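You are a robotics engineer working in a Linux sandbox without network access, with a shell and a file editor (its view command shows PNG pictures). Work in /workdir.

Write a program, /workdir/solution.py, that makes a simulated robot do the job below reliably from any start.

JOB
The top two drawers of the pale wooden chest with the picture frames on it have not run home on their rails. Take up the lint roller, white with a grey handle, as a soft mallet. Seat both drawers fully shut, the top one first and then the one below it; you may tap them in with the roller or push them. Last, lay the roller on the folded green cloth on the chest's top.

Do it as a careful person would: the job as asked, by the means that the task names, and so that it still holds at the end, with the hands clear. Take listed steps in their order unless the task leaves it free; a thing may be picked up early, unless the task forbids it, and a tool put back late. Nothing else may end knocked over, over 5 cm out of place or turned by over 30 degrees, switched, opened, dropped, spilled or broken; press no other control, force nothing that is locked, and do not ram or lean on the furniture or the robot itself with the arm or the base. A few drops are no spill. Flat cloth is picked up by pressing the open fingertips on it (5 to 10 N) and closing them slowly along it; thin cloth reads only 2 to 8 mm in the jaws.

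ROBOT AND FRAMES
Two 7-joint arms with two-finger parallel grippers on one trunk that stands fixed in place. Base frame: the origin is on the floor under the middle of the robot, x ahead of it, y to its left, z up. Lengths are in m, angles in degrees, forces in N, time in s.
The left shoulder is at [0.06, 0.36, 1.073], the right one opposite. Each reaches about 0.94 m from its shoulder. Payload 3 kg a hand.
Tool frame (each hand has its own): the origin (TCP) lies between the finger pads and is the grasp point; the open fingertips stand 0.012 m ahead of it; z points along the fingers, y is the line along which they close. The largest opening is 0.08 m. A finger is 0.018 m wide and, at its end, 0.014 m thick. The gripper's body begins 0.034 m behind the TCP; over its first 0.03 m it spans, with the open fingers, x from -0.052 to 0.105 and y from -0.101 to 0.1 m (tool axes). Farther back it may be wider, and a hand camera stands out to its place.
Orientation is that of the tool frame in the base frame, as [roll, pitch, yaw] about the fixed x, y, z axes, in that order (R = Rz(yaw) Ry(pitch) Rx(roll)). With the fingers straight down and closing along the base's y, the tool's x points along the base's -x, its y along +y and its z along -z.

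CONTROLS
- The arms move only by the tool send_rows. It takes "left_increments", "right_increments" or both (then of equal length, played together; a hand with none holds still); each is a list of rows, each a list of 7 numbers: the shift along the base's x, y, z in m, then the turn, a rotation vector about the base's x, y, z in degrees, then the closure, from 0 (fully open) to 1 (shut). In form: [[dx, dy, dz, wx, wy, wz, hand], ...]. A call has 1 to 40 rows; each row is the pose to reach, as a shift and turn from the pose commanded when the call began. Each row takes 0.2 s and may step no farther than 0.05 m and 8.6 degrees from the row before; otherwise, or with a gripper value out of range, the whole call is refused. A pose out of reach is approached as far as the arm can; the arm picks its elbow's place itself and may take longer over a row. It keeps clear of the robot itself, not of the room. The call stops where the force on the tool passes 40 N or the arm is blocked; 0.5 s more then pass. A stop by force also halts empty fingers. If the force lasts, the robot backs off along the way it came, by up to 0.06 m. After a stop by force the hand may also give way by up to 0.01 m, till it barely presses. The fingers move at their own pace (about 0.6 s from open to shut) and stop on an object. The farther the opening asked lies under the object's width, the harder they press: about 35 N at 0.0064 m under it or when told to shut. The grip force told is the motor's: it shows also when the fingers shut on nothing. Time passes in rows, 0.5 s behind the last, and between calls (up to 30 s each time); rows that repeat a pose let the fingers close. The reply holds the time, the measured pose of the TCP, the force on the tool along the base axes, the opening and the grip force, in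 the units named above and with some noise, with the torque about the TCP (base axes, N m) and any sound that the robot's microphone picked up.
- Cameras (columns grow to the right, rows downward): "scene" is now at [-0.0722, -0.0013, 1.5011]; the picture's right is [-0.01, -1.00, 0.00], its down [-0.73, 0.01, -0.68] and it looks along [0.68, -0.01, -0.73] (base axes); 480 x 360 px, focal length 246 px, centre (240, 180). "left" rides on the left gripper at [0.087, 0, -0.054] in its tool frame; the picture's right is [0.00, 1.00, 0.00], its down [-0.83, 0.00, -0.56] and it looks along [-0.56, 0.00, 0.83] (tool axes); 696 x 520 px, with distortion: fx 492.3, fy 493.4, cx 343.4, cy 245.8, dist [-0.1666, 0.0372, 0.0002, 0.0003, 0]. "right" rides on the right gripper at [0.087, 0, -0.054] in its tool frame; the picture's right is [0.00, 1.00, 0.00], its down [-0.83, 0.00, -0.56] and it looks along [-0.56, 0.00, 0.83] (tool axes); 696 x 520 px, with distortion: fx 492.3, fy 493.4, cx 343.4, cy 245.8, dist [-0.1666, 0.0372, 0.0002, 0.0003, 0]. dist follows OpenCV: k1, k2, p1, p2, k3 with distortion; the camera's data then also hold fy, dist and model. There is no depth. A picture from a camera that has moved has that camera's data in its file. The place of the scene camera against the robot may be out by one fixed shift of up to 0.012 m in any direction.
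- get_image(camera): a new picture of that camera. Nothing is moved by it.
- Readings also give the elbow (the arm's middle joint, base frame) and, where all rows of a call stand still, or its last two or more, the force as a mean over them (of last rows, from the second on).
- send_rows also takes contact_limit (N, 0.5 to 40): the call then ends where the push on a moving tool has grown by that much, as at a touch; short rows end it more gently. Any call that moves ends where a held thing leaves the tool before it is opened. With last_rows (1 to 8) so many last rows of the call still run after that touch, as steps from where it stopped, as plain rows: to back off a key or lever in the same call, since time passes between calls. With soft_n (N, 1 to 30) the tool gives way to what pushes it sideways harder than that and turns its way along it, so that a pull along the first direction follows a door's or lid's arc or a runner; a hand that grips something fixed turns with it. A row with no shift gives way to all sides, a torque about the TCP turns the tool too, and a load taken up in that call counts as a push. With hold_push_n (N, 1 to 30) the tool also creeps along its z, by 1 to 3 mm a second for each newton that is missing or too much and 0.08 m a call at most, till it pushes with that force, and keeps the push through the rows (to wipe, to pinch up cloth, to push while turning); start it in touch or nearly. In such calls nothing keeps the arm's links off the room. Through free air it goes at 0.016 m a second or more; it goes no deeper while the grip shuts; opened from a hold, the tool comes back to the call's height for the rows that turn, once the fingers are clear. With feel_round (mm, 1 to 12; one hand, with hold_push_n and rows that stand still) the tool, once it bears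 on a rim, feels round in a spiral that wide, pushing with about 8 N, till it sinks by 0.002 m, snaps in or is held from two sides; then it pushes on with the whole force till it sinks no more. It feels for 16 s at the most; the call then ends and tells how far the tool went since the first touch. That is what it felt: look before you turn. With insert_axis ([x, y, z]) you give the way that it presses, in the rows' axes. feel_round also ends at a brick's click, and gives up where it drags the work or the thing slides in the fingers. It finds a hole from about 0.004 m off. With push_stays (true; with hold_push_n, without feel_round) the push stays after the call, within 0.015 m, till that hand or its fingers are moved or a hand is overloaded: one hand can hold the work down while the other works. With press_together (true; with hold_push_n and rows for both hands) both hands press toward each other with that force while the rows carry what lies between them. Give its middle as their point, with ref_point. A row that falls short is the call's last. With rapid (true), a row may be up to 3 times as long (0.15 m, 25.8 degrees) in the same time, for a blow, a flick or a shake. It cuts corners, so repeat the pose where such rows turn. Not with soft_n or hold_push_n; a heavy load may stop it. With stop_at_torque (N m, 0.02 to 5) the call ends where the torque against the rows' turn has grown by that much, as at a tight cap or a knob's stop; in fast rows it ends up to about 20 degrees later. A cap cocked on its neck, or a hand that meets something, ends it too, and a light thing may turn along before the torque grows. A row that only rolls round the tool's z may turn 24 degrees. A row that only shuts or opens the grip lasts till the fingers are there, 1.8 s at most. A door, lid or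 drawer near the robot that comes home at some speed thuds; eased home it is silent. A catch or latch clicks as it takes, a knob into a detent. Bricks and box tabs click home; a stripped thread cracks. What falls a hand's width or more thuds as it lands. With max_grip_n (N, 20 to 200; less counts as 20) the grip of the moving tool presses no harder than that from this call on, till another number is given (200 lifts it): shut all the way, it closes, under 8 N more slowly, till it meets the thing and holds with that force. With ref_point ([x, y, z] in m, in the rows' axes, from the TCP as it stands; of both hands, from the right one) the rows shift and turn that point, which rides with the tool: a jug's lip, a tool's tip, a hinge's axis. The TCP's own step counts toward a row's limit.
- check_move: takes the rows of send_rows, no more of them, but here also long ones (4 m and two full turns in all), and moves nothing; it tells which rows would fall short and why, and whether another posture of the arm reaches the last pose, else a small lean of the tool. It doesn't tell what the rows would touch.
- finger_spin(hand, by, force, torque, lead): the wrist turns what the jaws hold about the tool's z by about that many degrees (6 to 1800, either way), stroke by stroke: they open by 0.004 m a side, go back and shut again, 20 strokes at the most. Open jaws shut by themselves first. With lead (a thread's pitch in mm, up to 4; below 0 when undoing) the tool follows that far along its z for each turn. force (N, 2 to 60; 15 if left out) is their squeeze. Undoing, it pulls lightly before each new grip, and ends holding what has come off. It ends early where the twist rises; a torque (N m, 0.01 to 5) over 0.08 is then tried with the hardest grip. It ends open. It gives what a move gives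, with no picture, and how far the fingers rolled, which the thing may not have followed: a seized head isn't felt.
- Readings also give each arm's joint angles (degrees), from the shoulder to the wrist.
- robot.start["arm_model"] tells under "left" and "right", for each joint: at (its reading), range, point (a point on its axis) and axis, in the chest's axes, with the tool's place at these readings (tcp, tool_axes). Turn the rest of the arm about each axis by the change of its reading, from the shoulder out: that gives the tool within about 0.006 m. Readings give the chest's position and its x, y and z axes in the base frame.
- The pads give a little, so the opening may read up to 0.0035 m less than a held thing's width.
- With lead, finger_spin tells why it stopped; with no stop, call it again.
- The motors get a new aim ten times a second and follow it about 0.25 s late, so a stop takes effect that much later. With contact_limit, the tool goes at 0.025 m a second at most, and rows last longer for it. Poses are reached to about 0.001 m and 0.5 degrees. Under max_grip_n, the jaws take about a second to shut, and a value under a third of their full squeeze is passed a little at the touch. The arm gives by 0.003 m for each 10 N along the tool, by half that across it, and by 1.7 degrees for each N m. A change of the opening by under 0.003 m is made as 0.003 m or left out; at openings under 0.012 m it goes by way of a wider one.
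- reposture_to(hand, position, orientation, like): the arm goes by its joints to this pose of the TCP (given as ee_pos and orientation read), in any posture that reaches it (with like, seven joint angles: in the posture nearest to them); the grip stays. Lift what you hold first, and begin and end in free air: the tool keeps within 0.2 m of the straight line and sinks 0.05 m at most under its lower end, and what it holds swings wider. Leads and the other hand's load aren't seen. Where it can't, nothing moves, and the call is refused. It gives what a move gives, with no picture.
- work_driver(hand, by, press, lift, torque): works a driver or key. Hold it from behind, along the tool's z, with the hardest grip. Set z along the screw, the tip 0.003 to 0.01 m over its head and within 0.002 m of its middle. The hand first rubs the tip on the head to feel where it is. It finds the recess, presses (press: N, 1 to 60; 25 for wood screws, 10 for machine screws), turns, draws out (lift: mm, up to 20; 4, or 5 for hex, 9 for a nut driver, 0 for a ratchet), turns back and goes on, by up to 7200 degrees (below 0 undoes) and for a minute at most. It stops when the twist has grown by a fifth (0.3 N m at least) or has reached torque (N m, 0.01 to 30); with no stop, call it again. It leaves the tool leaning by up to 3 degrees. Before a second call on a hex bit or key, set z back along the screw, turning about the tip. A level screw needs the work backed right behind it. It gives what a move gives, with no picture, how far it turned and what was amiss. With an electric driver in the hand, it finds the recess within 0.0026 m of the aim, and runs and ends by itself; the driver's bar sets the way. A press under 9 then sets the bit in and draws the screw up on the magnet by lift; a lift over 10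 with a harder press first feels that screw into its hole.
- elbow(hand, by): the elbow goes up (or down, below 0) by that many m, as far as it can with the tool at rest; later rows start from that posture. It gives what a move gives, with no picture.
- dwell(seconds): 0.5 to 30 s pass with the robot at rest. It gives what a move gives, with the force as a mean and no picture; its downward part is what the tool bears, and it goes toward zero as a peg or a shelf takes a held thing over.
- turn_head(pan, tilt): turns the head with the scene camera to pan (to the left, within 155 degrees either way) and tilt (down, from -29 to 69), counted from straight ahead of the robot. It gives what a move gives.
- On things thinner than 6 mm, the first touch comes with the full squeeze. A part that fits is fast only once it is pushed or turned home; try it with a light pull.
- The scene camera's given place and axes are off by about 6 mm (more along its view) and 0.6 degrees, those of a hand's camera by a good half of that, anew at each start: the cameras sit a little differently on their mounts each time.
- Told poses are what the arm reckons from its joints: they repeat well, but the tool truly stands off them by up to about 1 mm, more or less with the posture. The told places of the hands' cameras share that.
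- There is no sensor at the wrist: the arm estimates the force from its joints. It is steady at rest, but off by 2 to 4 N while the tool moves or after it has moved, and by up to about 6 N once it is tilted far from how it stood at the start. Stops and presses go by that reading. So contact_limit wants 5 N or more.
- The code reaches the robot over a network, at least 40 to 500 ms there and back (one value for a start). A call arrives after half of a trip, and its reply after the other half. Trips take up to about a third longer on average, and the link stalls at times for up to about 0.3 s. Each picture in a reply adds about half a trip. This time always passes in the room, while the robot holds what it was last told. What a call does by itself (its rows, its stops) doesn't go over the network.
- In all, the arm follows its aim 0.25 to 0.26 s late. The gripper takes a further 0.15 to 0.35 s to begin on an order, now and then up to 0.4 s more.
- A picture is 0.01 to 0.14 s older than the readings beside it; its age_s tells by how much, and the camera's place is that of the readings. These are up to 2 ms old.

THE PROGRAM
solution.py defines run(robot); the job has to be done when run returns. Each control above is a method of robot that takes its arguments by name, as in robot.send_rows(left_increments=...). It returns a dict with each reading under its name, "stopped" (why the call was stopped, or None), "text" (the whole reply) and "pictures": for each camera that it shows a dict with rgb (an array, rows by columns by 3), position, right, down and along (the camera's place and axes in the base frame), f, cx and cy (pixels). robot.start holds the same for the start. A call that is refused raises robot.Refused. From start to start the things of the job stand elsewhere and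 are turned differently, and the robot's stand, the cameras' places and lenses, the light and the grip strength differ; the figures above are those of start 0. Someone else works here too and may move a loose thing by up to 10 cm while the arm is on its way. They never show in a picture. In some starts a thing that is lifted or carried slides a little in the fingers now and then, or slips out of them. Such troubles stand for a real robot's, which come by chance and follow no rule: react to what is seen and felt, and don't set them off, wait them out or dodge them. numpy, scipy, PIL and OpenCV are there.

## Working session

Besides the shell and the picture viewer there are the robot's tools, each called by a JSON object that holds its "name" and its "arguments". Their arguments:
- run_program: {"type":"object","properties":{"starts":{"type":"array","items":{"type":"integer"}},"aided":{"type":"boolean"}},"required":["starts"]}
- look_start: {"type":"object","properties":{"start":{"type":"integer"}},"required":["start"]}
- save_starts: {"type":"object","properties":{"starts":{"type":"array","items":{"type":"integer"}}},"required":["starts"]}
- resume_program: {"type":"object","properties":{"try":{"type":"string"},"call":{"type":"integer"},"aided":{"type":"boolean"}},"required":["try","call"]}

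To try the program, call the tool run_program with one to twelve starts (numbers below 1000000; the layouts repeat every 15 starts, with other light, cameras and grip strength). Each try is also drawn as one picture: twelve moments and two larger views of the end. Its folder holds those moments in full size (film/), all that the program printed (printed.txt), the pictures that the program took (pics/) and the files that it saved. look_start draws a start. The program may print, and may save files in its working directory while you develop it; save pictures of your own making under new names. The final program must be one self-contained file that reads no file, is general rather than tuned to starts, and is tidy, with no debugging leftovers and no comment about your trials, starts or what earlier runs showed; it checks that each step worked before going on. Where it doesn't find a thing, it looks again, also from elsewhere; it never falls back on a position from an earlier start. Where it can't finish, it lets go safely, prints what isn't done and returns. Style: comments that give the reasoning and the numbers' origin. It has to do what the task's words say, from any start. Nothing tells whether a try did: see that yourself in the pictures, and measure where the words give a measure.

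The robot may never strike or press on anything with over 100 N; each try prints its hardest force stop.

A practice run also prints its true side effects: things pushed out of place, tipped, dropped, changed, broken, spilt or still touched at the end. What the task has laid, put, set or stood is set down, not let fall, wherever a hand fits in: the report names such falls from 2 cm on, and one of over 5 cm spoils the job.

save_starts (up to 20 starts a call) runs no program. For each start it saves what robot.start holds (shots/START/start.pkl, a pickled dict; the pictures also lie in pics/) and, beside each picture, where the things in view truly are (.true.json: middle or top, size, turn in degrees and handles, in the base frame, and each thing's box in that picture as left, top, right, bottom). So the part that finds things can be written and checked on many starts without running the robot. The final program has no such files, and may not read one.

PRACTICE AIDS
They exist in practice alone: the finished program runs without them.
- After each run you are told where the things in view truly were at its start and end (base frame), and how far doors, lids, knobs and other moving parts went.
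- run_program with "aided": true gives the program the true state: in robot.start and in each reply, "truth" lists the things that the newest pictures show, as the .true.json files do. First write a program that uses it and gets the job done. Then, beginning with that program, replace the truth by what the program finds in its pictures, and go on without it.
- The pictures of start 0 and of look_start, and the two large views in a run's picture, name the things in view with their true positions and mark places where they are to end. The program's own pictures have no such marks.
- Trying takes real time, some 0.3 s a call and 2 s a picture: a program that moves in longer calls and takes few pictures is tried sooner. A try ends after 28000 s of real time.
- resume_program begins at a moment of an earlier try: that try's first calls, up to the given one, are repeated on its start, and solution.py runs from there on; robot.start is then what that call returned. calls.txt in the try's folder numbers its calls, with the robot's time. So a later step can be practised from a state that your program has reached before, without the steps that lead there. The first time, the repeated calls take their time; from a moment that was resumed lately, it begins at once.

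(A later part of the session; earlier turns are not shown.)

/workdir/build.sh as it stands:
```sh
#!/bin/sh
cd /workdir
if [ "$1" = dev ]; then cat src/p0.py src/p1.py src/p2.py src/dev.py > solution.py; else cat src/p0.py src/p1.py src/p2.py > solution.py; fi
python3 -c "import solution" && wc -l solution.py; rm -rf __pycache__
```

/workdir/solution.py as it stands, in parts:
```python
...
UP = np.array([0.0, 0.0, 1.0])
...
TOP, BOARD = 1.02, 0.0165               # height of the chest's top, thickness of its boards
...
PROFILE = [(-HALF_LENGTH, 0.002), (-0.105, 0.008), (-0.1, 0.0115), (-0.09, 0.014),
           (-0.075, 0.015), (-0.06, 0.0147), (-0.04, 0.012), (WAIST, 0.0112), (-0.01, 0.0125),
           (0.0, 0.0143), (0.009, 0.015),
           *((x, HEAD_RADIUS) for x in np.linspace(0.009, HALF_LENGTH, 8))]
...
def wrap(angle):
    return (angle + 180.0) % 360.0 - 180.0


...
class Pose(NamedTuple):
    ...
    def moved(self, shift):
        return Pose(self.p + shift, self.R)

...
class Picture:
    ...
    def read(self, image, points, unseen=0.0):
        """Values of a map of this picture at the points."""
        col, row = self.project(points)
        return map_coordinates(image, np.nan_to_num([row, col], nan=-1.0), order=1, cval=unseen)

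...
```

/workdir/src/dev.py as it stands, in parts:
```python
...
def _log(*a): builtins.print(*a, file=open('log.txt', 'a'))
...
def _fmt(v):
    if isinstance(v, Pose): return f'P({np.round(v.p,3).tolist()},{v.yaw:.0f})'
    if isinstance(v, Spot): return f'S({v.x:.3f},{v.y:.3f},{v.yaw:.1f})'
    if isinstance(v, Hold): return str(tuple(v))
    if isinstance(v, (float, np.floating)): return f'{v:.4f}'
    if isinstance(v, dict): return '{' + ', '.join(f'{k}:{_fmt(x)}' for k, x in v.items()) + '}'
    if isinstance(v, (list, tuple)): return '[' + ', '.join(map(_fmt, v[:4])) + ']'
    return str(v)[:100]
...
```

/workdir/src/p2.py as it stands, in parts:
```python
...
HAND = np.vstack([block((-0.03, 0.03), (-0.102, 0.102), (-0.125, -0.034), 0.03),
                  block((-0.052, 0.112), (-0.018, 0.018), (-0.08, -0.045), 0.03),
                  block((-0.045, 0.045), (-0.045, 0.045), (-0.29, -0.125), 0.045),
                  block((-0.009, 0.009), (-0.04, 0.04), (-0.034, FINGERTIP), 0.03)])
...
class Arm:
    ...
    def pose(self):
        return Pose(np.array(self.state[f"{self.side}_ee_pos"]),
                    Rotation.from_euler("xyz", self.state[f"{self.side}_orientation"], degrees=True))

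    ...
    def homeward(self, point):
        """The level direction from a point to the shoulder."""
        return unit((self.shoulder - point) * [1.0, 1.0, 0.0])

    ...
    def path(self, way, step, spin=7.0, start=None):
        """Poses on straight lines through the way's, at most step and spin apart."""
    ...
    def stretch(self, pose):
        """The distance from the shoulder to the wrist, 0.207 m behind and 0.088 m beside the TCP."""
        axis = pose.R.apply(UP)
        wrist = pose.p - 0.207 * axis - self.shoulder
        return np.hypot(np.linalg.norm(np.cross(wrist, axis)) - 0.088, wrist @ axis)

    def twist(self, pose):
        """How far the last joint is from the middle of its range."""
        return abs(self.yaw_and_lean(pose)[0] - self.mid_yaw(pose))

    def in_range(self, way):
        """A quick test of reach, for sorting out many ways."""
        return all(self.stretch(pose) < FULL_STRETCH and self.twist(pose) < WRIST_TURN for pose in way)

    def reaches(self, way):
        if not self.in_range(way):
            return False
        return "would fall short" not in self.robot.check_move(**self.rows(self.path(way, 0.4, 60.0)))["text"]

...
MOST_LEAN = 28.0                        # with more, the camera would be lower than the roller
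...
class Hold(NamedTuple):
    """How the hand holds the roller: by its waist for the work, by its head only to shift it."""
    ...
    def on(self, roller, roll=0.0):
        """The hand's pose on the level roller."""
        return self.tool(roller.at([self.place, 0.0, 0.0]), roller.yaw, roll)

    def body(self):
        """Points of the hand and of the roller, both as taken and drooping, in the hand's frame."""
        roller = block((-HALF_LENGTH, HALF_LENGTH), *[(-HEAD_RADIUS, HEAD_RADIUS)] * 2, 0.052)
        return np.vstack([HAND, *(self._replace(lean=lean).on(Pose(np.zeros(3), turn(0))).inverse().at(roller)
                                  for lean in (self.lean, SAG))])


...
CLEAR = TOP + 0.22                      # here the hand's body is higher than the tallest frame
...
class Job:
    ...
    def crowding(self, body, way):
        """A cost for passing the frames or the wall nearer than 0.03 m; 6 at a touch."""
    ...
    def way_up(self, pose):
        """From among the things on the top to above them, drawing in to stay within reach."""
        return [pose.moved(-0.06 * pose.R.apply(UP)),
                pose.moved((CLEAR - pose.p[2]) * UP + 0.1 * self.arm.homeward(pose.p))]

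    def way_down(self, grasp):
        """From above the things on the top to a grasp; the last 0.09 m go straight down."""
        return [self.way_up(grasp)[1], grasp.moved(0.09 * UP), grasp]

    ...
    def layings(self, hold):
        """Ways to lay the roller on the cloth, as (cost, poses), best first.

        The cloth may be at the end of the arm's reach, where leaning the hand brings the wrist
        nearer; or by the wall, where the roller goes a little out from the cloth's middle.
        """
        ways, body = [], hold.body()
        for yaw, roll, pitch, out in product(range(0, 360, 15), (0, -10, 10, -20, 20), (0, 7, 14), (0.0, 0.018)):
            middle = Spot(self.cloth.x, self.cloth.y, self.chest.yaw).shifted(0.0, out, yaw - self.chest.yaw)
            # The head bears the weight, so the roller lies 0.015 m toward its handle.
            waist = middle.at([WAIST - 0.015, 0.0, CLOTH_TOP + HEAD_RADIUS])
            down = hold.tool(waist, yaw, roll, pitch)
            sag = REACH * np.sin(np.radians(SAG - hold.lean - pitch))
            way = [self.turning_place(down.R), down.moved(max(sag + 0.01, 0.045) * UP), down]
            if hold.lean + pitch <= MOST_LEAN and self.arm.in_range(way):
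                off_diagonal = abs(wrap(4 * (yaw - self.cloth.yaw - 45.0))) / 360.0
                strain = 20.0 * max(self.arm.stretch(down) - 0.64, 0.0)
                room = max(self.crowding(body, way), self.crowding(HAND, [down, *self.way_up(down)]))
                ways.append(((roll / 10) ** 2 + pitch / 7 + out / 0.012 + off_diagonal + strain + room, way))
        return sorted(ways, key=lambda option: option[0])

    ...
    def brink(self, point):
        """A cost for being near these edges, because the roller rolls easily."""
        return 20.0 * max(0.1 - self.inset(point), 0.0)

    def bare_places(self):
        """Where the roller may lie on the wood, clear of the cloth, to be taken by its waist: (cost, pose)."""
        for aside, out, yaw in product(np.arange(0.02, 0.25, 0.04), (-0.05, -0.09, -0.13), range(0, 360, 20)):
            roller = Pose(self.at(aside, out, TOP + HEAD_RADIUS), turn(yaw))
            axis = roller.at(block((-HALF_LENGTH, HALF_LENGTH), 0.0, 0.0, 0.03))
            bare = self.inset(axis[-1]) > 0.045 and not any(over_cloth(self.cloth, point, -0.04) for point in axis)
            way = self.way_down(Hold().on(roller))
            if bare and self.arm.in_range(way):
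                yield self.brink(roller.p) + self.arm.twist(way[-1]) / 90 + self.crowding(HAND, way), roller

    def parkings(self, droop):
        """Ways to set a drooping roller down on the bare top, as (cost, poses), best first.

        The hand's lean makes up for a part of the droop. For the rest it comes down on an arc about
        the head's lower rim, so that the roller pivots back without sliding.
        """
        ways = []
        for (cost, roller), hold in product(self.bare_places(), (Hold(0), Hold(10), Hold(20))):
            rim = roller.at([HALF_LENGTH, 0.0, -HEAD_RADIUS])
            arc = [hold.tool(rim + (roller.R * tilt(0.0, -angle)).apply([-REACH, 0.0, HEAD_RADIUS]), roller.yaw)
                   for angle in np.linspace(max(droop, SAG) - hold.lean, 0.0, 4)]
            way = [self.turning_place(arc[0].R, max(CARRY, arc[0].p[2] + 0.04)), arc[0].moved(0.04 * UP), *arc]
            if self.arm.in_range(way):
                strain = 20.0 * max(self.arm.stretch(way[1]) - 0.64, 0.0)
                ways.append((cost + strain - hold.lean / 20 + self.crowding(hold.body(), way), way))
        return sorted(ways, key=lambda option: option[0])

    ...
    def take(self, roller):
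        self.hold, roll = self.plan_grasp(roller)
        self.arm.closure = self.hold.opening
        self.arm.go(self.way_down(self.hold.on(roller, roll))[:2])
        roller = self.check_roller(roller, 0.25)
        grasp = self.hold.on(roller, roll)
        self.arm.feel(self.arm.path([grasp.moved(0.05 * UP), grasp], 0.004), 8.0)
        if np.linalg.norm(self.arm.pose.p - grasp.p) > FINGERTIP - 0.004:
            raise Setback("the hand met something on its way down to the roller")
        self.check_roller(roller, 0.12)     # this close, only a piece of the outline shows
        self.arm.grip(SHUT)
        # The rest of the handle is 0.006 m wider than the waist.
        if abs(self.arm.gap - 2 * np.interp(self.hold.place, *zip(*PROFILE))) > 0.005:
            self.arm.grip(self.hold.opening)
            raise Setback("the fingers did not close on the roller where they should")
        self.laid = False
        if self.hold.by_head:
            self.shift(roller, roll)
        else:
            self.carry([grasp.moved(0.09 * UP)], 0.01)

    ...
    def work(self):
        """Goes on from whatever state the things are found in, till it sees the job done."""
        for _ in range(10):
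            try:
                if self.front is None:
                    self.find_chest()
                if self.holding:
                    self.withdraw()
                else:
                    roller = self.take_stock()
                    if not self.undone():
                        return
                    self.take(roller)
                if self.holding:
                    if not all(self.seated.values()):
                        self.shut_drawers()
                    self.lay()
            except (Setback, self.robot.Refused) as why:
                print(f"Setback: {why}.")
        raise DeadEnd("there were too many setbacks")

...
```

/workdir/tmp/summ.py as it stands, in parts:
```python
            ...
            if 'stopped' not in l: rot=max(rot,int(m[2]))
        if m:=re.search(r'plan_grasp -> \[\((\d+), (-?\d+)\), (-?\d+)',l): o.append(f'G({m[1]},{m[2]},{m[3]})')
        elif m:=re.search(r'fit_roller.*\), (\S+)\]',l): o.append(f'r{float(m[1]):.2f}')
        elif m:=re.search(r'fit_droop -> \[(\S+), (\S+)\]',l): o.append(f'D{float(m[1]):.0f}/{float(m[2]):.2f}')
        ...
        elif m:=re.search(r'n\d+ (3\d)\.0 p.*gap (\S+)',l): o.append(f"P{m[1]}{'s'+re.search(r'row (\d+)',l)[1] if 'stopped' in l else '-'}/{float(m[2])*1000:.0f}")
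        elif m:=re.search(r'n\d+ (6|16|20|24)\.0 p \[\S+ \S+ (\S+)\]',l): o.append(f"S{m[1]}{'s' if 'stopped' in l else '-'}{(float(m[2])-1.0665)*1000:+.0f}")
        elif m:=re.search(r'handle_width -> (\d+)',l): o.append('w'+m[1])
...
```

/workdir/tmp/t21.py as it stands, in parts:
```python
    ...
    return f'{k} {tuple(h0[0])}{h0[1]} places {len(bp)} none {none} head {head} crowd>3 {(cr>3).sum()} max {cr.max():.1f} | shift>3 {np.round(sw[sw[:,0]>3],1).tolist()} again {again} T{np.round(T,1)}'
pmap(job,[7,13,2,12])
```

```bash
cd /workdir; sed -i 's/plan_grasp -> \\\[\\((\\d+), (-?\\d+)\\), (-?\\d+)/plan_grasp -> \\[\\((-?\\d+), \\D*?(-?[\\d.]+)\\)?, (\\d+)\\), (-?\\d+)/; s/G({m\[1\]},{m\[2\]},{m\[3\]})/G({m[1]},{m[2][:5]},{m[3]},{m[4]})/' tmp/summ.py; sed -i 's/np.float64//' tmp/summ.py; python3 tmp/summ.py 026; sed -n '/> take/,$p' runs/026_start306/log.txt | cut -c1-190 | head -48
```

```text
37 rot1 q112 r0.82 r0.84 r0.88 r0.78 G(0,-0.02,0,0) r0.72 r0.54 w379 D24/0.46 w380 P30s25/24 w500 D28/0.45 S20--6 S6s-14 S20--15 !the_roller_had_pivoted_too_f r0.80 G(0,-0.02,0,0) r0.77 r0.63 w336 D32/0.47 S20--6 S6s-18 !the_roller_had_pivoted_too_f r0.80 G(0,-0.02,0,0) r0.77 r0.65 w362 D27/0.47 t0 w0 w0 D37/0.47 S20--7 S6s-25 !the_roller_had_pivoted_too_f r0.79 G(0,-0.02,0,0) r0.77 r0.67 w368 D26/0.46 t0 w378 P32s29/25 w557 D27/0.43 t0 w565 P30s29/25 w557 D26/0.44 s-2 S6s+5 S20-+5 r0.72 t0 s-2
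38 rot1 q95 r0.76 r0.75 r0.58 r0.80 r0.70 G(0,-0.02,0,0) r0.79 r0.69 w250 D5/0.48 w251 P30s10/24 w257 D4/0.49 t-1 w267 P30s10/24 w268 D6/0.49 s1 S6s-1 r0.76 t0 s1
306 rot1 q87 r0.73 r0.54 r0.45 r0.76 G(0,-0.02,0,0) r-0.00 !the_roller_is_not_where_it_w !the_right_hand_fell_short_of !the_right_hand_fell_short_of !the_right_hand_fell_short_of !the_right_hand_fell_short_of !the_right_hand_fell_short_of !the_right_hand_fell_short_of !the_right_hand_fell_short_of !the_right_hand_fell_short_of
307 rot1 q95 r0.67 r0.63 r0.51 r0.58 G(0,-0.02,0,0) r0.65 r0.05 !the_roller_is_not_where_it_w r0.63 G(0,-0.02,0,0) r0.57 r0.39 !stopped_in_row_5_(right_hand r0.64 G(0,-0.02,0,0) r0.56 r0.40 w211 D-1/0.48 w211 P30s20/18 w215 D-0/0.48 t0 w212 P30s19/18 w223 D1/0.47 s0 S6s-2 r0.58 t0 s0
> take
   layings [0, -0.0230, 0.0000] 134 2.62
   layings [10, -0.0230, 0.0000] 216 0.91
   layings [-10, -0.0230, 0.0000] 44 5.32
   plan_grasp -> [(0, np.float64(0.059), 180), 0] 1.4s
     r t21.6 n14  p [0.6525, -0.1123, 1.1409] e [0, 0, 0] F [0.1, -2.1, 0.7] gap 0.0799 q7 -56.4 rot 1 elb [0.21, -0.31, 1.36] 
     pic 6 right
   fit_roller -> [P([0.667, -0.057, 1.046],-99), 0.5372] 0.1s
     r t27.5 n24 8.0 p [0.6576, -0.1159, 1.0498] e [1, 0, -1] F [2.0, -2.2, 1.2] gap 0.0799 q7 -56.6 rot 0 elb [0.23, -0.3, 1.35] 
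     pic 7 right
   fit_roller -> [P([0.664, -0.055, 1.046],-101), 0.4466] 0.1s
     r t29.8 n6  p [0.6585, -0.1156, 1.0499] e [1, 0, 0] F [1.5, -2.3, 1.2] gap 0.0512 q7 -56.6 rot 0 elb [0.23, -0.3, 1.35] 
> shift
   first_in_reach -> [P([0.657, -0.115, 1.08],-99), P([0.657, -0.115, 1.08],-99), P([0.657, -0.115, 1.08],-60), P([0.762, -0.103, 1.08],-60)] 0.0s
     r t34.6 n18  p [0.7615, -0.1028, 1.0806] e [-1, 0, 0] F [0.4, -2.4, -2.6] gap 0.0512 q7 -96.4 rot 0 elb [0.32, -0.28, 1.26] 
     r t38.9 n18 12.0 p [0.7625, -0.1042, 1.0505] e [1, -1, 5] F [2.2, -3.4, 8.1] gap 0.0512 q7 -96.3 rot 0 elb [0.32, -0.29, 1.26] 
     r t40.8 n6  p [0.7627, -0.1045, 1.0501] e [0, 0, 0] F [0.2, -2.4, -0.9] gap 0.0799 q7 -96.5 rot 0 elb [0.32, -0.29, 1.26] 
> survey
> withdraw
     r t43.8 n12  p [0.6689, -0.1382, 1.2397] e [0, 0, 0] F [0.9, -1.5, -0.9] gap 0.0799 q7 -97.5 rot 0 elb [0.23, -0.31, 1.35] 
     r t47.8 n15  p [0.6091, -0.1593, 1.3584] e [0, 0, 0] F [0.8, -1.1, 0.1] gap 0.0799 q7 0.8 rot 0 elb [0.21, -0.31, 1.36] 
     pic 8 right
     pic 9 left
     pic 10 scene
   find_cloth -> S(0.868,-0.237,34.8) 0.1s
   fit_roller -> [P([0.727, -0.049, 1.046],-60), 0.7553] 0.1s
   find_frames -> {blue:S(0.868,0.017,267.0), pink:S(1.005,0.201,274.8)} 1.0s
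     pic 11 left
> take
   layings [0, -0.0230, 0.0000] 122 2.67
   layings [10, -0.0230, 0.0000] 206 0.97
   layings [-10, -0.0230, 0.0000] 34 5.57
   plan_grasp -> [(0, -0.023, 0), 0] 1.3s
     r t56.0 n17  p [0.7161, -0.0295, 1.1358] e [0, 0, 0] F [0.9, -2.3, 0.0] gap 0.0518 q7 87.1 rot 0 elb [0.29, -0.24, 1.27] 
     pic 12 right
   fit_roller -> [P([0.745, -0.046, 1.046],-58), -0.0000] 0.1s
!! Setback: the roller is not where it was seen.
> survey
> withdraw
     r t57.9 n9  p [0.7145, -0.0308, 1.1846] e [88, 44, -55] F [0.7, -1.7, 0.0] gap 0.0518 q7 86.9 rot 0 elb [0.32, -0.23, 1.22] 
!! Setback: the right hand fell short of its aim.
> survey
> withdraw
     r t59.0 n10  p [0.7142, -0.0308, 1.1859] e [89, 45, -54] F [0.4, -0.9, -0.4] gap 0.0518 q7 86.9 rot 0 elb [0.32, -0.23, 1.22] 
!! Setback: the right hand fell short of its aim.
> survey
> withdraw
     r t59.9 n10  p [0.7131, -0.0309, 1.1869] e [88, 45, -53] F [1.2, -0.9, 0.1] gap 0.0518 q7 86.9 rot 0 elb [0.32, -0.23, 1.23] 
```

```bash
cd /workdir; python3 tmp/summ.py 011 | grep -E "^37 " | cut -c1-400; grep -h -A0 " n6 " runs/0{11,12,22,26}_*/log.txt | grep -o "gap [0-9.]*" | awk '$2<0.05{printf "%.0f ", $2*1000}' | tr ' ' '\n' | sort -n | uniq -c | tr '\n' ';'; echo; sed -n '/> take/,$p' runs/026_start307/log.txt | grep -E "^     r|^>|!!|plan_grasp|first_in|fit_roller" | cut -c1-150 | head -44
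```

```text
37 rot1 q95 r0.82 r0.00 !the_roller_is_not_where_it_w r0.82 r0.87 r0.57 S6s-16 r0.78 r0.60 r0.40 D5/0.33 P30s25/23 D6/0.34 t0 P30s25/23 D6/0.35 s-2 S6s-12 r0.71 t0 s-2
      5 18;      6 20;      1 21;      4 22;     21 23;     51 24;     14 25;
> take
   plan_grasp -> [(0, np.float64(0.059), 180), 0] 1.0s
     r t19.9 n10  p [0.6525, -0.1056, 1.1421] e [0, 0, 2] F [1.2, -0.4, -0.4] gap 0.08 q7 -6.8 rot 0 elb [0.21, -0.3, 1.35] 
   fit_roller -> [P([0.703, -0.076, 1.046],-149), 0.6270] 0.1s
     r t25.5 n24 8.0 p [0.6527, -0.1065, 1.0496] e [0, 0, -1] F [0.9, 0.2, 0.0] gap 0.08 q7 -7.1 rot 0 elb [0.22, -0.3, 1.35] 
   fit_roller -> [P([0.703, -0.074, 1.046],-147), 0.5088] 0.1s
     r t27.6 n6  p [0.6527, -0.107, 1.0485] e [0, -1, -1] F [0.9, 0.0, -0.2] gap 0.051 q7 -7.6 rot 1 elb [0.22, -0.3, 1.35] 
> shift
   first_in_reach -> [P([0.652, -0.106, 1.08],-149), P([0.652, -0.106, 1.08],-149), P([0.652, -0.106, 1.08],-0), P([0.726, -0.07, 1.08],-0)] 0.0s
     r t35.0 n32  p [0.7257, -0.0698, 1.0801] e [0, 0, 0] F [0.0, -0.2, -1.6] gap 0.051 q7 -149.9 rot 1 elb [0.3, -0.29, 1.28] 
     r t39.2 n18 12.0 p [0.7259, -0.0697, 1.0488] e [0, 0, 3] F [2.0, 1.2, 2.3] gap 0.051 q7 -150.0 rot 1 elb [0.3, -0.29, 1.28] 
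     r t41.0 n6  p [0.7261, -0.0696, 1.0497] e [0, 0, 1] F [1.3, 0.9, -1.3] gap 0.08 q7 -150.5 rot 1 elb [0.3, -0.29, 1.28] 
> survey
> withdraw
     r t44.2 n13  p [0.6353, -0.1099, 1.2394] e [1, 0, -1] F [1.5, 0.5, -1.1] gap 0.08 q7 -153.4 rot 0 elb [0.21, -0.32, 1.36] 
     r t49.7 n24  p [0.5981, -0.1744, 1.3588] e [-1, 0, 0] F [1.4, 0.8, -0.2] gap 0.08 q7 1.3 rot 0 elb [0.19, -0.32, 1.37] 
   fit_roller -> [P([0.663, -0.074, 1.046],2), 0.5761] 0.1s
> take
   plan_grasp -> [(0, -0.023, 0), 0] 1.0s
     r t55.7 n10  p [0.6401, -0.0749, 1.1356] e [0, 0, 0] F [0.9, -0.4, -1.9] gap 0.052 q7 26.8 rot 0 elb [0.21, -0.3, 1.35] 
   fit_roller -> [P([0.666, -0.074, 1.046],0), 0.6491] 0.1s
     r t61.4 n24 8.0 p [0.6438, -0.0742, 1.0453] e [0, -1, 0] F [1.2, -0.3, 0.1] gap 0.052 q7 28.8 rot 0 elb [0.23, -0.3, 1.34] 
   fit_roller -> [P([0.672, -0.076, 1.046],4), 0.0466] 0.1s
!! Setback: the roller is not where it was seen.
> survey
> withdraw
     r t64.6 n12  p [0.5547, -0.1187, 1.2394] e [1, -1, -1] F [1.7, 0.6, -1.9] gap 0.052 q7 25.5 rot 0 elb [0.12, -0.33, 1.39] 
     r t66.4 n5  p [0.5989, -0.1749, 1.3591] e [0, 0, 1] F [0.3, 0.1, -2.3] gap 0.08 q7 1.2 rot 0 elb [0.19, -0.32, 1.37] 
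   fit_roller -> [P([0.709, -0.027, 1.046],-3), 0.6303] 0.1s
> take
   plan_grasp -> [(0, -0.023, 0), 0] 1.0s
     r t72.4 n11  p [0.685, -0.0259, 1.136] e [-1, 0, 0] F [0.0, 0.9, -1.4] gap 0.052 q7 33.9 rot 0 elb [0.27, -0.26, 1.3] 
   fit_roller -> [P([0.709, -0.029, 1.046],-2), 0.5679] 0.1s
     r t78.1 n24 8.0 p [0.6865, -0.0275, 1.045] e [0, 1, -1] F [1.5, -0.1, -0.6] gap 0.052 q7 33.5 rot 0 elb [0.27, -0.27, 1.3] 
   fit_roller -> [P([0.709, -0.027, 1.046],-3), 0.3908] 0.1s
     r t80.2 n6  p [0.6865, -0.0276, 1.0442] e [0, 0, -1] F [1.9, 0.2, -0.3] gap 0.0179 q7 33.5 rot 0 elb [0.27, -0.27, 1.3] 
     r t81.6 n10  p [0.6869, -0.0277, 1.0817] e [1, 0, -54] F [1.3, -0.2, -2.0] gap 0.0 q7 33.2 rot 0 elb [0.27, -0.27, 1.3] stopped in row 5 (right h
!! Setback: stopped in row 5 (right hand): the held thing left the tool; the commanded pose is now the measured one.
> survey
> withdraw
     r t84.0 n6  p [0.687, -0.0275, 1.0817] e [0, 0, 0] F [1.6, -0.2, -1.3] gap 0.0517 q7 33.2 rot 0 elb [0.27, -0.27, 1.3] 
     r t86.8 n11  p [0.5984, -0.0748, 1.2392] e [0, 0, -1] F [1.1, 0.3, -1.0] gap 0.0517 q7 31.4 rot 0 elb [0.18, -0.3, 1.37] 
     r t88.6 n6  p [0.5998, -0.1747, 1.3586] e [1, 0, 0] F [1.9, 1.2, -1.3] gap 0.0798 q7 0.7 rot 0 elb [0.19, -0.32, 1.37] 
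   fit_roller -> [P([0.708, -0.032, 1.046],-2), 0.6367] 0.1s
```

```bash
cd /workdir; python3 - <<'E'
p='src/p2.py'; s=open(p).read()
def rep(old,new):
    global s
    assert s.count(old)==1,old; s=s.replace(old,new)
rep('''        return [pose.moved(-0.06 * pose.R.apply(UP)),
                pose.moved((CLEAR - pose.p[2]) * UP + 0.1 * self.arm.homeward(pose.p))]
''','''        rise = np.clip(TOP + 0.11 - pose.p[2], 0.0, 0.06)   # along the fingers, till they are off the roller
        return [pose.moved(-rise * pose.R.apply(UP)),
                pose.moved((CLEAR - pose.p[2]) * UP + 0.1 * self.arm.homeward(pose.p))]
''')
rep('''    def twist(self, pose):
''','''    def strain(self, pose):
        """A cost for coming near full stretch."""
        return 20.0 * max(self.stretch(pose) - 0.64, 0.0)

    def twist(self, pose):
''')
rep('''            if hold.lean + pitch <= MOST_LEAN and self.arm.in_range(way):
                off_diagonal = abs(wrap(4 * (yaw - self.cloth.yaw - 45.0))) / 360.0
                strain = 20.0 * max(self.arm.stretch(down) - 0.64, 0.0)
                room = max(self.crowding(body, way), self.crowding(HAND, [down, *self.way_up(down)]))
                ways.append(((roll / 10) ** 2 + pitch / 7 + out / 0.012 + off_diagonal + strain + room, way))
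''','''            away = [down, *self.way_up(down)]
            if hold.lean + pitch <= MOST_LEAN and self.arm.in_range(way + away):
                off_diagonal = abs(wrap(4 * (yaw - self.cloth.yaw - 45.0))) / 360.0
                effort = (roll / 10) ** 2 + pitch / 7 + out / 0.012 + off_diagonal + self.arm.strain(down)
                ways.append((effort + max(self.crowding(body, way), self.crowding(HAND, away)), way))
''')
rep('''                yield self.brink(roller.p) + self.arm.twist(way[-1]) / 90 + self.crowding(HAND, way), roller
''','''                effort = self.arm.strain(way[1]) + self.arm.twist(way[1]) / 90
                yield effort + self.brink(roller.p) + self.crowding(HAND, way), roller
''')
rep('''                strain = 20.0 * max(self.arm.stretch(way[1]) - 0.64, 0.0)
                ways.append((cost + strain - hold.lean / 20 + self.crowding(hold.body(), way), way))
''','''                effort = self.arm.strain(way[1]) - hold.lean / 20
                ways.append((cost + effort + self.crowding(hold.body(), way), way))
''')
rep('''        # The rest of the handle is 0.006 m wider than the waist.
        if abs(self.arm.gap - 2 * np.interp(self.hold.place, *zip(*PROFILE))) > 0.005:
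''','''        # The head reads 0.051, the oval waist 0.018 to 0.025, the rest of the handle up to 0.029.
        least, most = (0.045, 0.056) if self.hold.by_head else (0.015, 0.0275)
        if not least < self.arm.gap < most:
''')
rep("        for _ in range(10):\n            try:","        for _ in range(15):\n            try:")
open(p,'w').write(s)
s=open('src/dev.py').read()
if 'FORCE' not in s:
    s+='''import os, random
FORCE = os.path.exists('/workdir/tmp/FORCE')
'''
E
cat > src/force.py <<'E'

# ---- development: the first two grasps are by the head, in a random one of the possible holds
import random
_plan = Job.plan_grasp
def _forced(self, roller):
    self.n_forced = getattr(self, 'n_forced', 0) + 1
    if self.n_forced > 2: return _plan(self, roller)
    o = [(Hold(l, x, f), r) for l, x, f, r in product((0, 10, -10), (0.059, 0.0885), (0, 180), (0, -8, 8, -16, 16))]
    random.Random(int(roller.p[0] * 1e7)).shuffle(o)
    for h, r in o:
        w = self.way_down(h.on(roller, r))
        if self.crowding(HAND, w) < 2 and self.arm.reaches(w):
            _log('   plan_grasp ->', _fmt([h, r])); return h, r
    return _plan(self, roller)
Job.plan_grasp = _forced
E
./build.sh dev; cat src/force.py >> solution.py; awk 'length>120 {print FILENAME": "FNR": "length}' src/p[012].py
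python3 - <<'E'
s=open('/workdir/tmp/summ.py').read()
import re
i=s.index("        if m:=re.search(r'plan_grasp"); j=s.index("        elif m:=re.search(r'fit_roller")
s=s[:i]+"        if m:=re.search(r'plan_grasp -> \\[\\((.*?)\\), (-?\\d+)(\\]|,)',l.replace('np.float64(0.059)','0.059')): o.append('G('+m[1].replace(' ','').replace('0.0885','e').replace('0.059','h').replace('-0.023','w')+f',{m[2]})')\n"+s[j:]
s=s.replace("(6|16|20|24)","(6|12|20)")
open('/workdir/tmp/summ.py','w').write(s)
E
python3 tmp/summ.py 026 | cut -c1-120; cd tmp; sed -i 's/pmap(job,\[7,13,2,12\])/pmap(job,[7,13,6,8])/' t21.py; python3 t21.py | cut -c1-420
```

```text
1147 solution.py
37 rot1 q112 r0.82 G(0,h,180,0) r0.84 r0.88 S12--16 r0.78 G(0,w,0,0) r0.72 r0.54 w379 D24/0.46 w380 P30s25/24 w500 D28/0
38 rot1 q95 r0.76 G(0,h,180,0) r0.75 r0.58 S12--16 r0.80 r0.70 G(0,w,0,0) r0.79 r0.69 w250 D5/0.48 w251 P30s10/24 w257 D
306 rot1 q87 r0.73 G(0,h,180,0) r0.54 r0.45 S12--16 r0.76 G(0,w,0,0) r-0.00 !the_roller_is_not_where_it_w !the_right_han
307 rot1 q95 r0.67 G(0,h,180,0) r0.63 r0.51 S12--18 r0.58 G(0,w,0,0) r0.65 r0.05 !the_roller_is_not_where_it_w r0.63 G(0
7 (0, np.float64(0.059), 180)0 places 40 none 0 head 35 crowd>3 0 max 1.5 | shift>3 [[3.4, 3.4], [4.0, 4.0], [3.5, 3.3], [3.6, 3.6], [3.8, 3.8], [6.8, 5.7], [3.1, 2.7], [5.8, 5.5], [3.4, 3.4], [3.5, 3.5], [3.8, 3.8], [6.4, 6.4], [6.5, 5.6], [5.4, 5.4], [3.4, 3.2], [3.2, 3.2], [5.5, 5.1], [4.7, 4.7], [3.8, 2.6], [5.0, 5.0]] again 0 T[0.1 0.2]
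13 (0, -0.023, 0)0 places 148 none 0 head 18 crowd>3 1 max 3.0 | shift>3 [] again 0 T[0.1 1.1]
6 (0, np.float64(0.059), 180)0 places 48 none 0 head 40 crowd>3 0 max 0.3 | shift>3 [] again 0 T[0.1 0.2]
8 (0, -0.023, 0)0 places 36 none 0 head 19 crowd>3 0 max 0.0 | shift>3 [] again 0 T[0.1 0.1]
```

{"name": "run_program", "arguments": {"starts": [330,332,334,336,337,343]}}

```text
start 330: the program ran to its end; ended at 158 s after 84 calls; force stops 0; side effects: none; picture: runs/027_start330/film.png
truly, at the start (base frame, m): lint roller middle [0.585, -0.008, 1.046], turned 42.0 degrees; top chest drawer middle [0.762, 0.089, 0.944], slid to 0.05 (shut 0.0, open 0.36); fourth chest drawer middle [0.758, 0.094, 0.784], slid to 0.05 (shut 0.0, open 0.36); folded cleaning cloth middle [0.749, -0.222, 1.03], turned -168.0 degrees; photo frame middle [0.793, 0.023, 1.109], turned -93.0 degrees; colouring pencil middle [0.675, 0.08, 0.931], turned -136.0 degrees
truly, at the end (base frame, m): lint roller middle [0.745, -0.239, 1.066], turned 60.0 degrees; top chest drawer middle [0.798, 0.054, 0.944], slid to -0.0 (shut 0.0, open 0.36); fourth chest drawer middle [0.793, 0.058, 0.784], slid to -0.0 (shut 0.0, open 0.36); folded cleaning cloth middle [0.749, -0.222, 1.03], turned -168.0 degrees; window handle middle [0.71, -0.469, 1.5], turned to 0.0 degrees (shut 0.0, open 90.0); photo frame middle [0.793, 0.023, 1.109], turned -93.0 degrees
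truly, parts that move: top chest drawer slides from 0 (shut) to 360 (open) mm: 50 at the start, -0 to 50 on the way, -0 at the end; fourth chest drawer slides from 0 (shut) to 360 (open) mm: 50 at the start, -0 to 50 on the way, -0 at the end; window handle turns from 0 (shut) to 90 (open) degrees: 0 at the start, 0 to 0 on the way, 0 at the end; third chest drawer slides from 0 (shut) to 360 (open) mm: 0 at the start, 0 to 0 on the way, 0 at the end
Both drawers are shut and the roller lies on the cloth.

start 332: the program ran to its end; ended at 516 s after 267 calls; force stops 0; side effects: none; picture: runs/027_start332/film.png
truly, at the start (base frame, m): lint roller middle [0.622, -0.196, 1.046], turned 153.0 degrees; top chest drawer middle [0.762, 0.018, 0.944], slid to 0.05 (shut 0.0, open 0.36); fourth chest drawer middle [0.758, 0.023, 0.784], slid to 0.05 (shut 0.0, open 0.36); folded cleaning cloth middle [0.837, -0.337, 1.03], turned 64.0 degrees; photo frame middle [0.838, -0.058, 1.109], turned -93.0 degrees; colouring pencil middle [0.675, 0.009, 0.931], turned -136.0 degrees
truly, at the end (base frame, m): lint roller middle [0.663, -0.132, 1.046], turned -80.0 degrees; top chest drawer middle [0.762, 0.018, 0.944], slid to 0.05 (shut 0.0, open 0.36); fourth chest drawer middle [0.758, 0.023, 0.784], slid to 0.05 (shut 0.0, open 0.36); folded cleaning cloth middle [0.837, -0.337, 1.03], turned 64.0 degrees; photo frame middle [0.838, -0.058, 1.109], turned -93.0 degrees; colouring pencil middle [0.675, 0.009, 0.931], turned -136.0 degrees; colouring pencil middle [0.688, 0.028, 0.931], turned -135.0 degrees; pinned note middle [0.696, -0.359, 0.867], its own corners [[0.643, -0.342, 0.86], [0.717, -0.396, 0.823], [0.739, -0.394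, 0.891], [0.67, -0.325, 0.912]], 39% lying open; colouring pencil middle [0.709, 0.04, 0.931], turned -135.0 degrees; pinned note middle [0.57, -0.229, 0.815], its own corners [[0.472, -0.164, 0.698], [0.65, -0.325, 0.701], [0.654, -0.309, 0.939], [0.484, -0.139, 0.931]], 10% lying open; colouring pencil middle [0.728, 0.05, 0.931], turned -134.0 degrees
truly, parts that move: top chest drawer slides from 0 (shut) to 360 (open) mm: 50 at the start, 50 to 50 on the way, 50 at the end; fourth chest drawer slides from 0 (shut) to 360 (open) mm: 50 at the start, 50 to 50 on the way, 50 at the end; window handle turns from 0 (shut) to 90 (open) degrees: 0 at the start, 0 to 0 on the way, 0 at the end
Setback: the roller is not where it was seen.
Setback: stopped in row 6 (right hand): the held thing left the tool; the commanded pose is now the measured one.
Stopped, because there were too many setbacks. Not done: shutting the top drawer, shutting the second drawer, laying the roller on the cloth.

start 334: the program ran to its end; ended at 180 s after 84 calls; force stops 0; side effects: none; picture: runs/027_start334/film.png
truly, at the start (base frame, m): lint roller middle [0.623, -0.04, 1.046], turned -9.0 degrees; top chest drawer middle [0.762, 0.089, 0.944], slid to 0.05 (shut 0.0, open 0.36); fourth chest drawer middle [0.758, 0.094, 0.784], slid to 0.05 (shut 0.0, open 0.36); folded cleaning cloth middle [0.849, -0.235, 1.03], turned -121.0 degrees; photo frame middle [0.779, 0.072, 1.109], turned -93.0 degrees; window handle middle [0.71, -0.469, 1.5], turned to 0.0 degrees (shut 0.0, open 90.0); colouring pencil middle [0.688, 0.099, 0.931], turned -135.0 degrees; colouring pencil middle [0.675, 0.08, 0.931], turned -136.0 degrees; colouring pencil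 middle [0.732, 0.153, 0.931], turned -136.0 degrees; colouring pencil middle [0.709, 0.111, 0.931], turned -135.0 degrees; photo frame middle [0.913, 0.262, 1.109], turned -83.0 degrees; colouring pencil middle [0.728, 0.121, 0.931], turned -134.0 degrees; colouring pencil middle [0.753, 0.165, 0.931], turned -134.0 degrees; colouring pencil middle [0.779, 0.171, 0.931], turned -134.0 degrees
truly, at the end (base frame, m): lint roller middle [0.823, -0.231, 1.066], turned 15.0 degrees; top chest drawer middle [0.798, 0.054, 0.944], slid to -0.0 (shut 0.0, open 0.36); fourth chest drawer middle [0.793, 0.058, 0.784], slid to -0.0 (shut 0.0, open 0.36); folded cleaning cloth middle [0.849, -0.235, 1.03], turned -121.0 degrees; window handle middle [0.71, -0.469, 1.5], turned to 0.0 degrees (shut 0.0, open 90.0); photo frame middle [0.779, 0.072, 1.109], turned -93.0 degrees
truly, parts that move: top chest drawer slides from 0 (shut) to 360 (open) mm: 50 at the start, -0 to 50 on the way, -0 at the end; fourth chest drawer slides from 0 (shut) to 360 (open) mm: 50 at the start, -0 to 50 on the way, -0 at the end; window handle turns from 0 (shut) to 90 (open) degrees: 0 at the start, 0 to 0 on the way, 0 at the end; third chest drawer slides from 0 (shut) to 360 (open) mm: 0 at the start, 0 to 0 on the way, 0 at the end
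Both drawers are shut and the roller lies on the cloth.

start 336: the program ran to its end; ended at 149 s after 84 calls; force stops 0; side effects: none; picture: runs/027_start336/film.png
truly, at the start (base frame, m): lint roller middle [0.667, -0.052, 1.046], turned -100.0 degrees; top chest drawer middle [0.833, 0.089, 0.944], slid to 0.05 (shut 0.0, open 0.36); fourth chest drawer middle [0.829, 0.093, 0.784], slid to 0.05 (shut 0.0, open 0.36); folded cleaning cloth middle [0.87, -0.233, 1.03], turned -147.0 degrees
truly, at the end (base frame, m): lint roller middle [0.844, -0.237, 1.066], turned 0.0 degrees; top chest drawer middle [0.868, 0.054, 0.944], slid to -0.0 (shut 0.0, open 0.36); fourth chest drawer middle [0.864, 0.058, 0.784], slid to -0.0 (shut 0.0, open 0.36); folded cleaning cloth middle [0.87, -0.233, 1.03], turned -147.0 degrees; photo frame middle [0.907, 0.015, 1.109], turned -93.0 degrees
truly, parts that move: top chest drawer slides from 0 (shut) to 360 (open) mm: 50 at the start, -0 to 50 on the way, -0 at the end; fourth chest drawer slides from 0 (shut) to 360 (open) mm: 50 at the start, -0 to 50 on the way, -0 at the end; third chest drawer slides from 0 (shut) to 360 (open) mm: 0 at the start, 0 to 0 on the way, 0 at the end
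Both drawers are shut and the roller lies on the cloth.

start 337: the program ran to its end; ended at 53 s after 40 calls; force stops 0; side effects: none; picture: runs/027_start337/film.png
truly, at the start (base frame, m): lint roller middle [0.705, -0.073, 1.046], turned -149.0 degrees; top chest drawer middle [0.833, 0.089, 0.944], slid to 0.05 (shut 0.0, open 0.36); fourth chest drawer middle [0.829, 0.094, 0.784], slid to 0.05 (shut 0.0, open 0.36); folded cleaning cloth middle [0.883, -0.178, 1.03], turned -8.0 degrees; photo frame middle [0.844, 0.078, 1.109], turned -93.0 degrees; window handle middle [0.781, -0.469, 1.5], turned to 0.0 degrees (shut 0.0, open 90.0); pinned note middle [0.767, -0.288, 0.867], its own corners [[0.713, -0.271, 0.86], [0.788, -0.325, 0.823], [0.81, -0.323, 0.891], [0.741, -0.254, 0.912]], 39% lying open; pinned note middle [0.641, -0.158, 0.815], its own corners [[0.542, -0.093, 0.698], [0.721, -0.254, 0.701], [0.725, -0.238, 0.939], [0.555, -0.068, 0.931]], 10% lying open
truly, at the end (base frame, m): lint roller middle [0.668, -0.073, 1.046], turned -57.0 degrees; top chest drawer middle [0.833, 0.089, 0.944], slid to 0.05 (shut 0.0, open 0.36); fourth chest drawer middle [0.829, 0.094, 0.784], slid to 0.05 (shut 0.0, open 0.36); folded cleaning cloth middle [0.883, -0.178, 1.03], turned -8.0 degrees; photo frame middle [0.844, 0.078, 1.109], turned -93.0 degrees; colouring pencil middle [0.746, 0.08, 0.931], turned -136.0 degrees; pinned note middle [0.767, -0.288, 0.867], its own corners [[0.713, -0.271, 0.86], [0.788, -0.325, 0.823], [0.81, -0.323, 0.891], [0.741, -0.254, 0.912]], 39% lying open; colouring pencil middle [0.759, 0.099, 0.931], turned -135.0 degrees; pinned note middle [0.641, -0.158, 0.815], its own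 corners [[0.542, -0.093, 0.698], [0.721, -0.254, 0.701], [0.725, -0.238, 0.939], [0.555, -0.068, 0.931]], 10% lying open; colouring pencil middle [0.78, 0.111, 0.931], turned -135.0 degrees; colouring pencil middle [0.799, 0.121, 0.931], turned -134.0 degrees; photo frame middle [1.05, 0.015, 1.141], turned -97.0 degrees; colouring pencil middle [0.803, 0.153, 0.931], turned -136.0 degrees; colouring pencil middle [0.824, 0.165, 0.931], turned -134.0 degrees; colouring pencil middle [0.85, 0.171, 0.931], turned -134.0 degrees; colouring pencil middle [0.872, 0.182, 0.931], turned -134.0 degrees
truly, parts that move: top chest drawer slides from 0 (shut) to 360 (open) mm: 50 at the start, 50 to 50 on the way, 50 at the end; fourth chest drawer slides from 0 (shut) to 360 (open) mm: 50 at the start, 50 to 50 on the way, 50 at the end; window handle turns from 0 (shut) to 90 (open) degrees: 0 at the start, 0 to 0 on the way, 0 at the end
Setback: the right hand fell short of its aim.
Setback: the right hand fell short of its aim.
Setback: the right hand fell short of its aim.
Setback: the right hand fell short of its aim.
Setback: the right hand fell short of its aim.
Setback: the right hand fell short of its aim.
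Setback: the right hand fell short of its aim.
Setback: the right hand fell short of its aim.
Setback: the right hand fell short of its aim.
Setback: the right hand fell short of its aim.
Setback: the right hand fell short of its aim.
Setback: the right hand fell short of its aim.
Setback: the right hand fell short of its aim.
Setback: the right hand fell short of its aim.
The hand could not be cleared away: the right hand fell short of its aim.
Stopped, because there were too many setbacks. Not done: shutting the top drawer, shutting the second drawer, laying the roller on the cloth.

start 343: the program ran to its end; ended at 195 s after 92 calls; force stops 0; side effects: none; picture: runs/027_start343/film.png
truly, at the start (base frame, m): lint roller middle [0.42, -0.564, 1.046], turned 95.0 degrees; top chest drawer middle [0.652, -0.526, 0.944], slid to 0.05 (shut 0.0, open 0.36); fourth chest drawer middle [0.652, -0.52, 0.784], slid to 0.05 (shut 0.0, open 0.36); folded cleaning cloth middle [0.448, -0.822, 1.03], turned 43.0 degrees; photo frame middle [0.62, -0.594, 1.109], turned -138.0 degrees
truly, at the end (base frame, m): lint roller middle [0.481, -0.533, 1.046], turned 20.0 degrees; top chest drawer middle [0.652, -0.576, 0.944], slid to -0.0 (shut 0.0, open 0.36); fourth chest drawer middle [0.652, -0.52, 0.784], slid to 0.05 (shut 0.0, open 0.36); folded cleaning cloth middle [0.448, -0.822, 1.03], turned 43.0 degrees; photo frame middle [0.62, -0.594, 1.109], turned -138.0 degrees; pinned note middle [0.342, -0.565, 0.815], its own corners [[0.318, -0.449, 0.698], [0.33, -0.689, 0.701], [0.344, -0.681, 0.939], [0.344, -0.441, 0.931]], 10% lying open; pinned note middle [0.338, -0.746, 0.867], its own corners [[0.313, -0.696, 0.86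], [0.327, -0.787, 0.823], [0.344, -0.802, 0.891], [0.344, -0.704, 0.912]], 39% lying open
truly, parts that move: top chest drawer slides from 0 (shut) to 360 (open) mm: 50 at the start, -0 to 50 on the way, -0 at the end; fourth chest drawer slides from 0 (shut) to 360 (open) mm: 50 at the start, 50 to 50 on the way, 50 at the end
Stopped, because the top drawer does not go home. Not done: shutting the top drawer, shutting the second drawer, laying the roller on the cloth.
```

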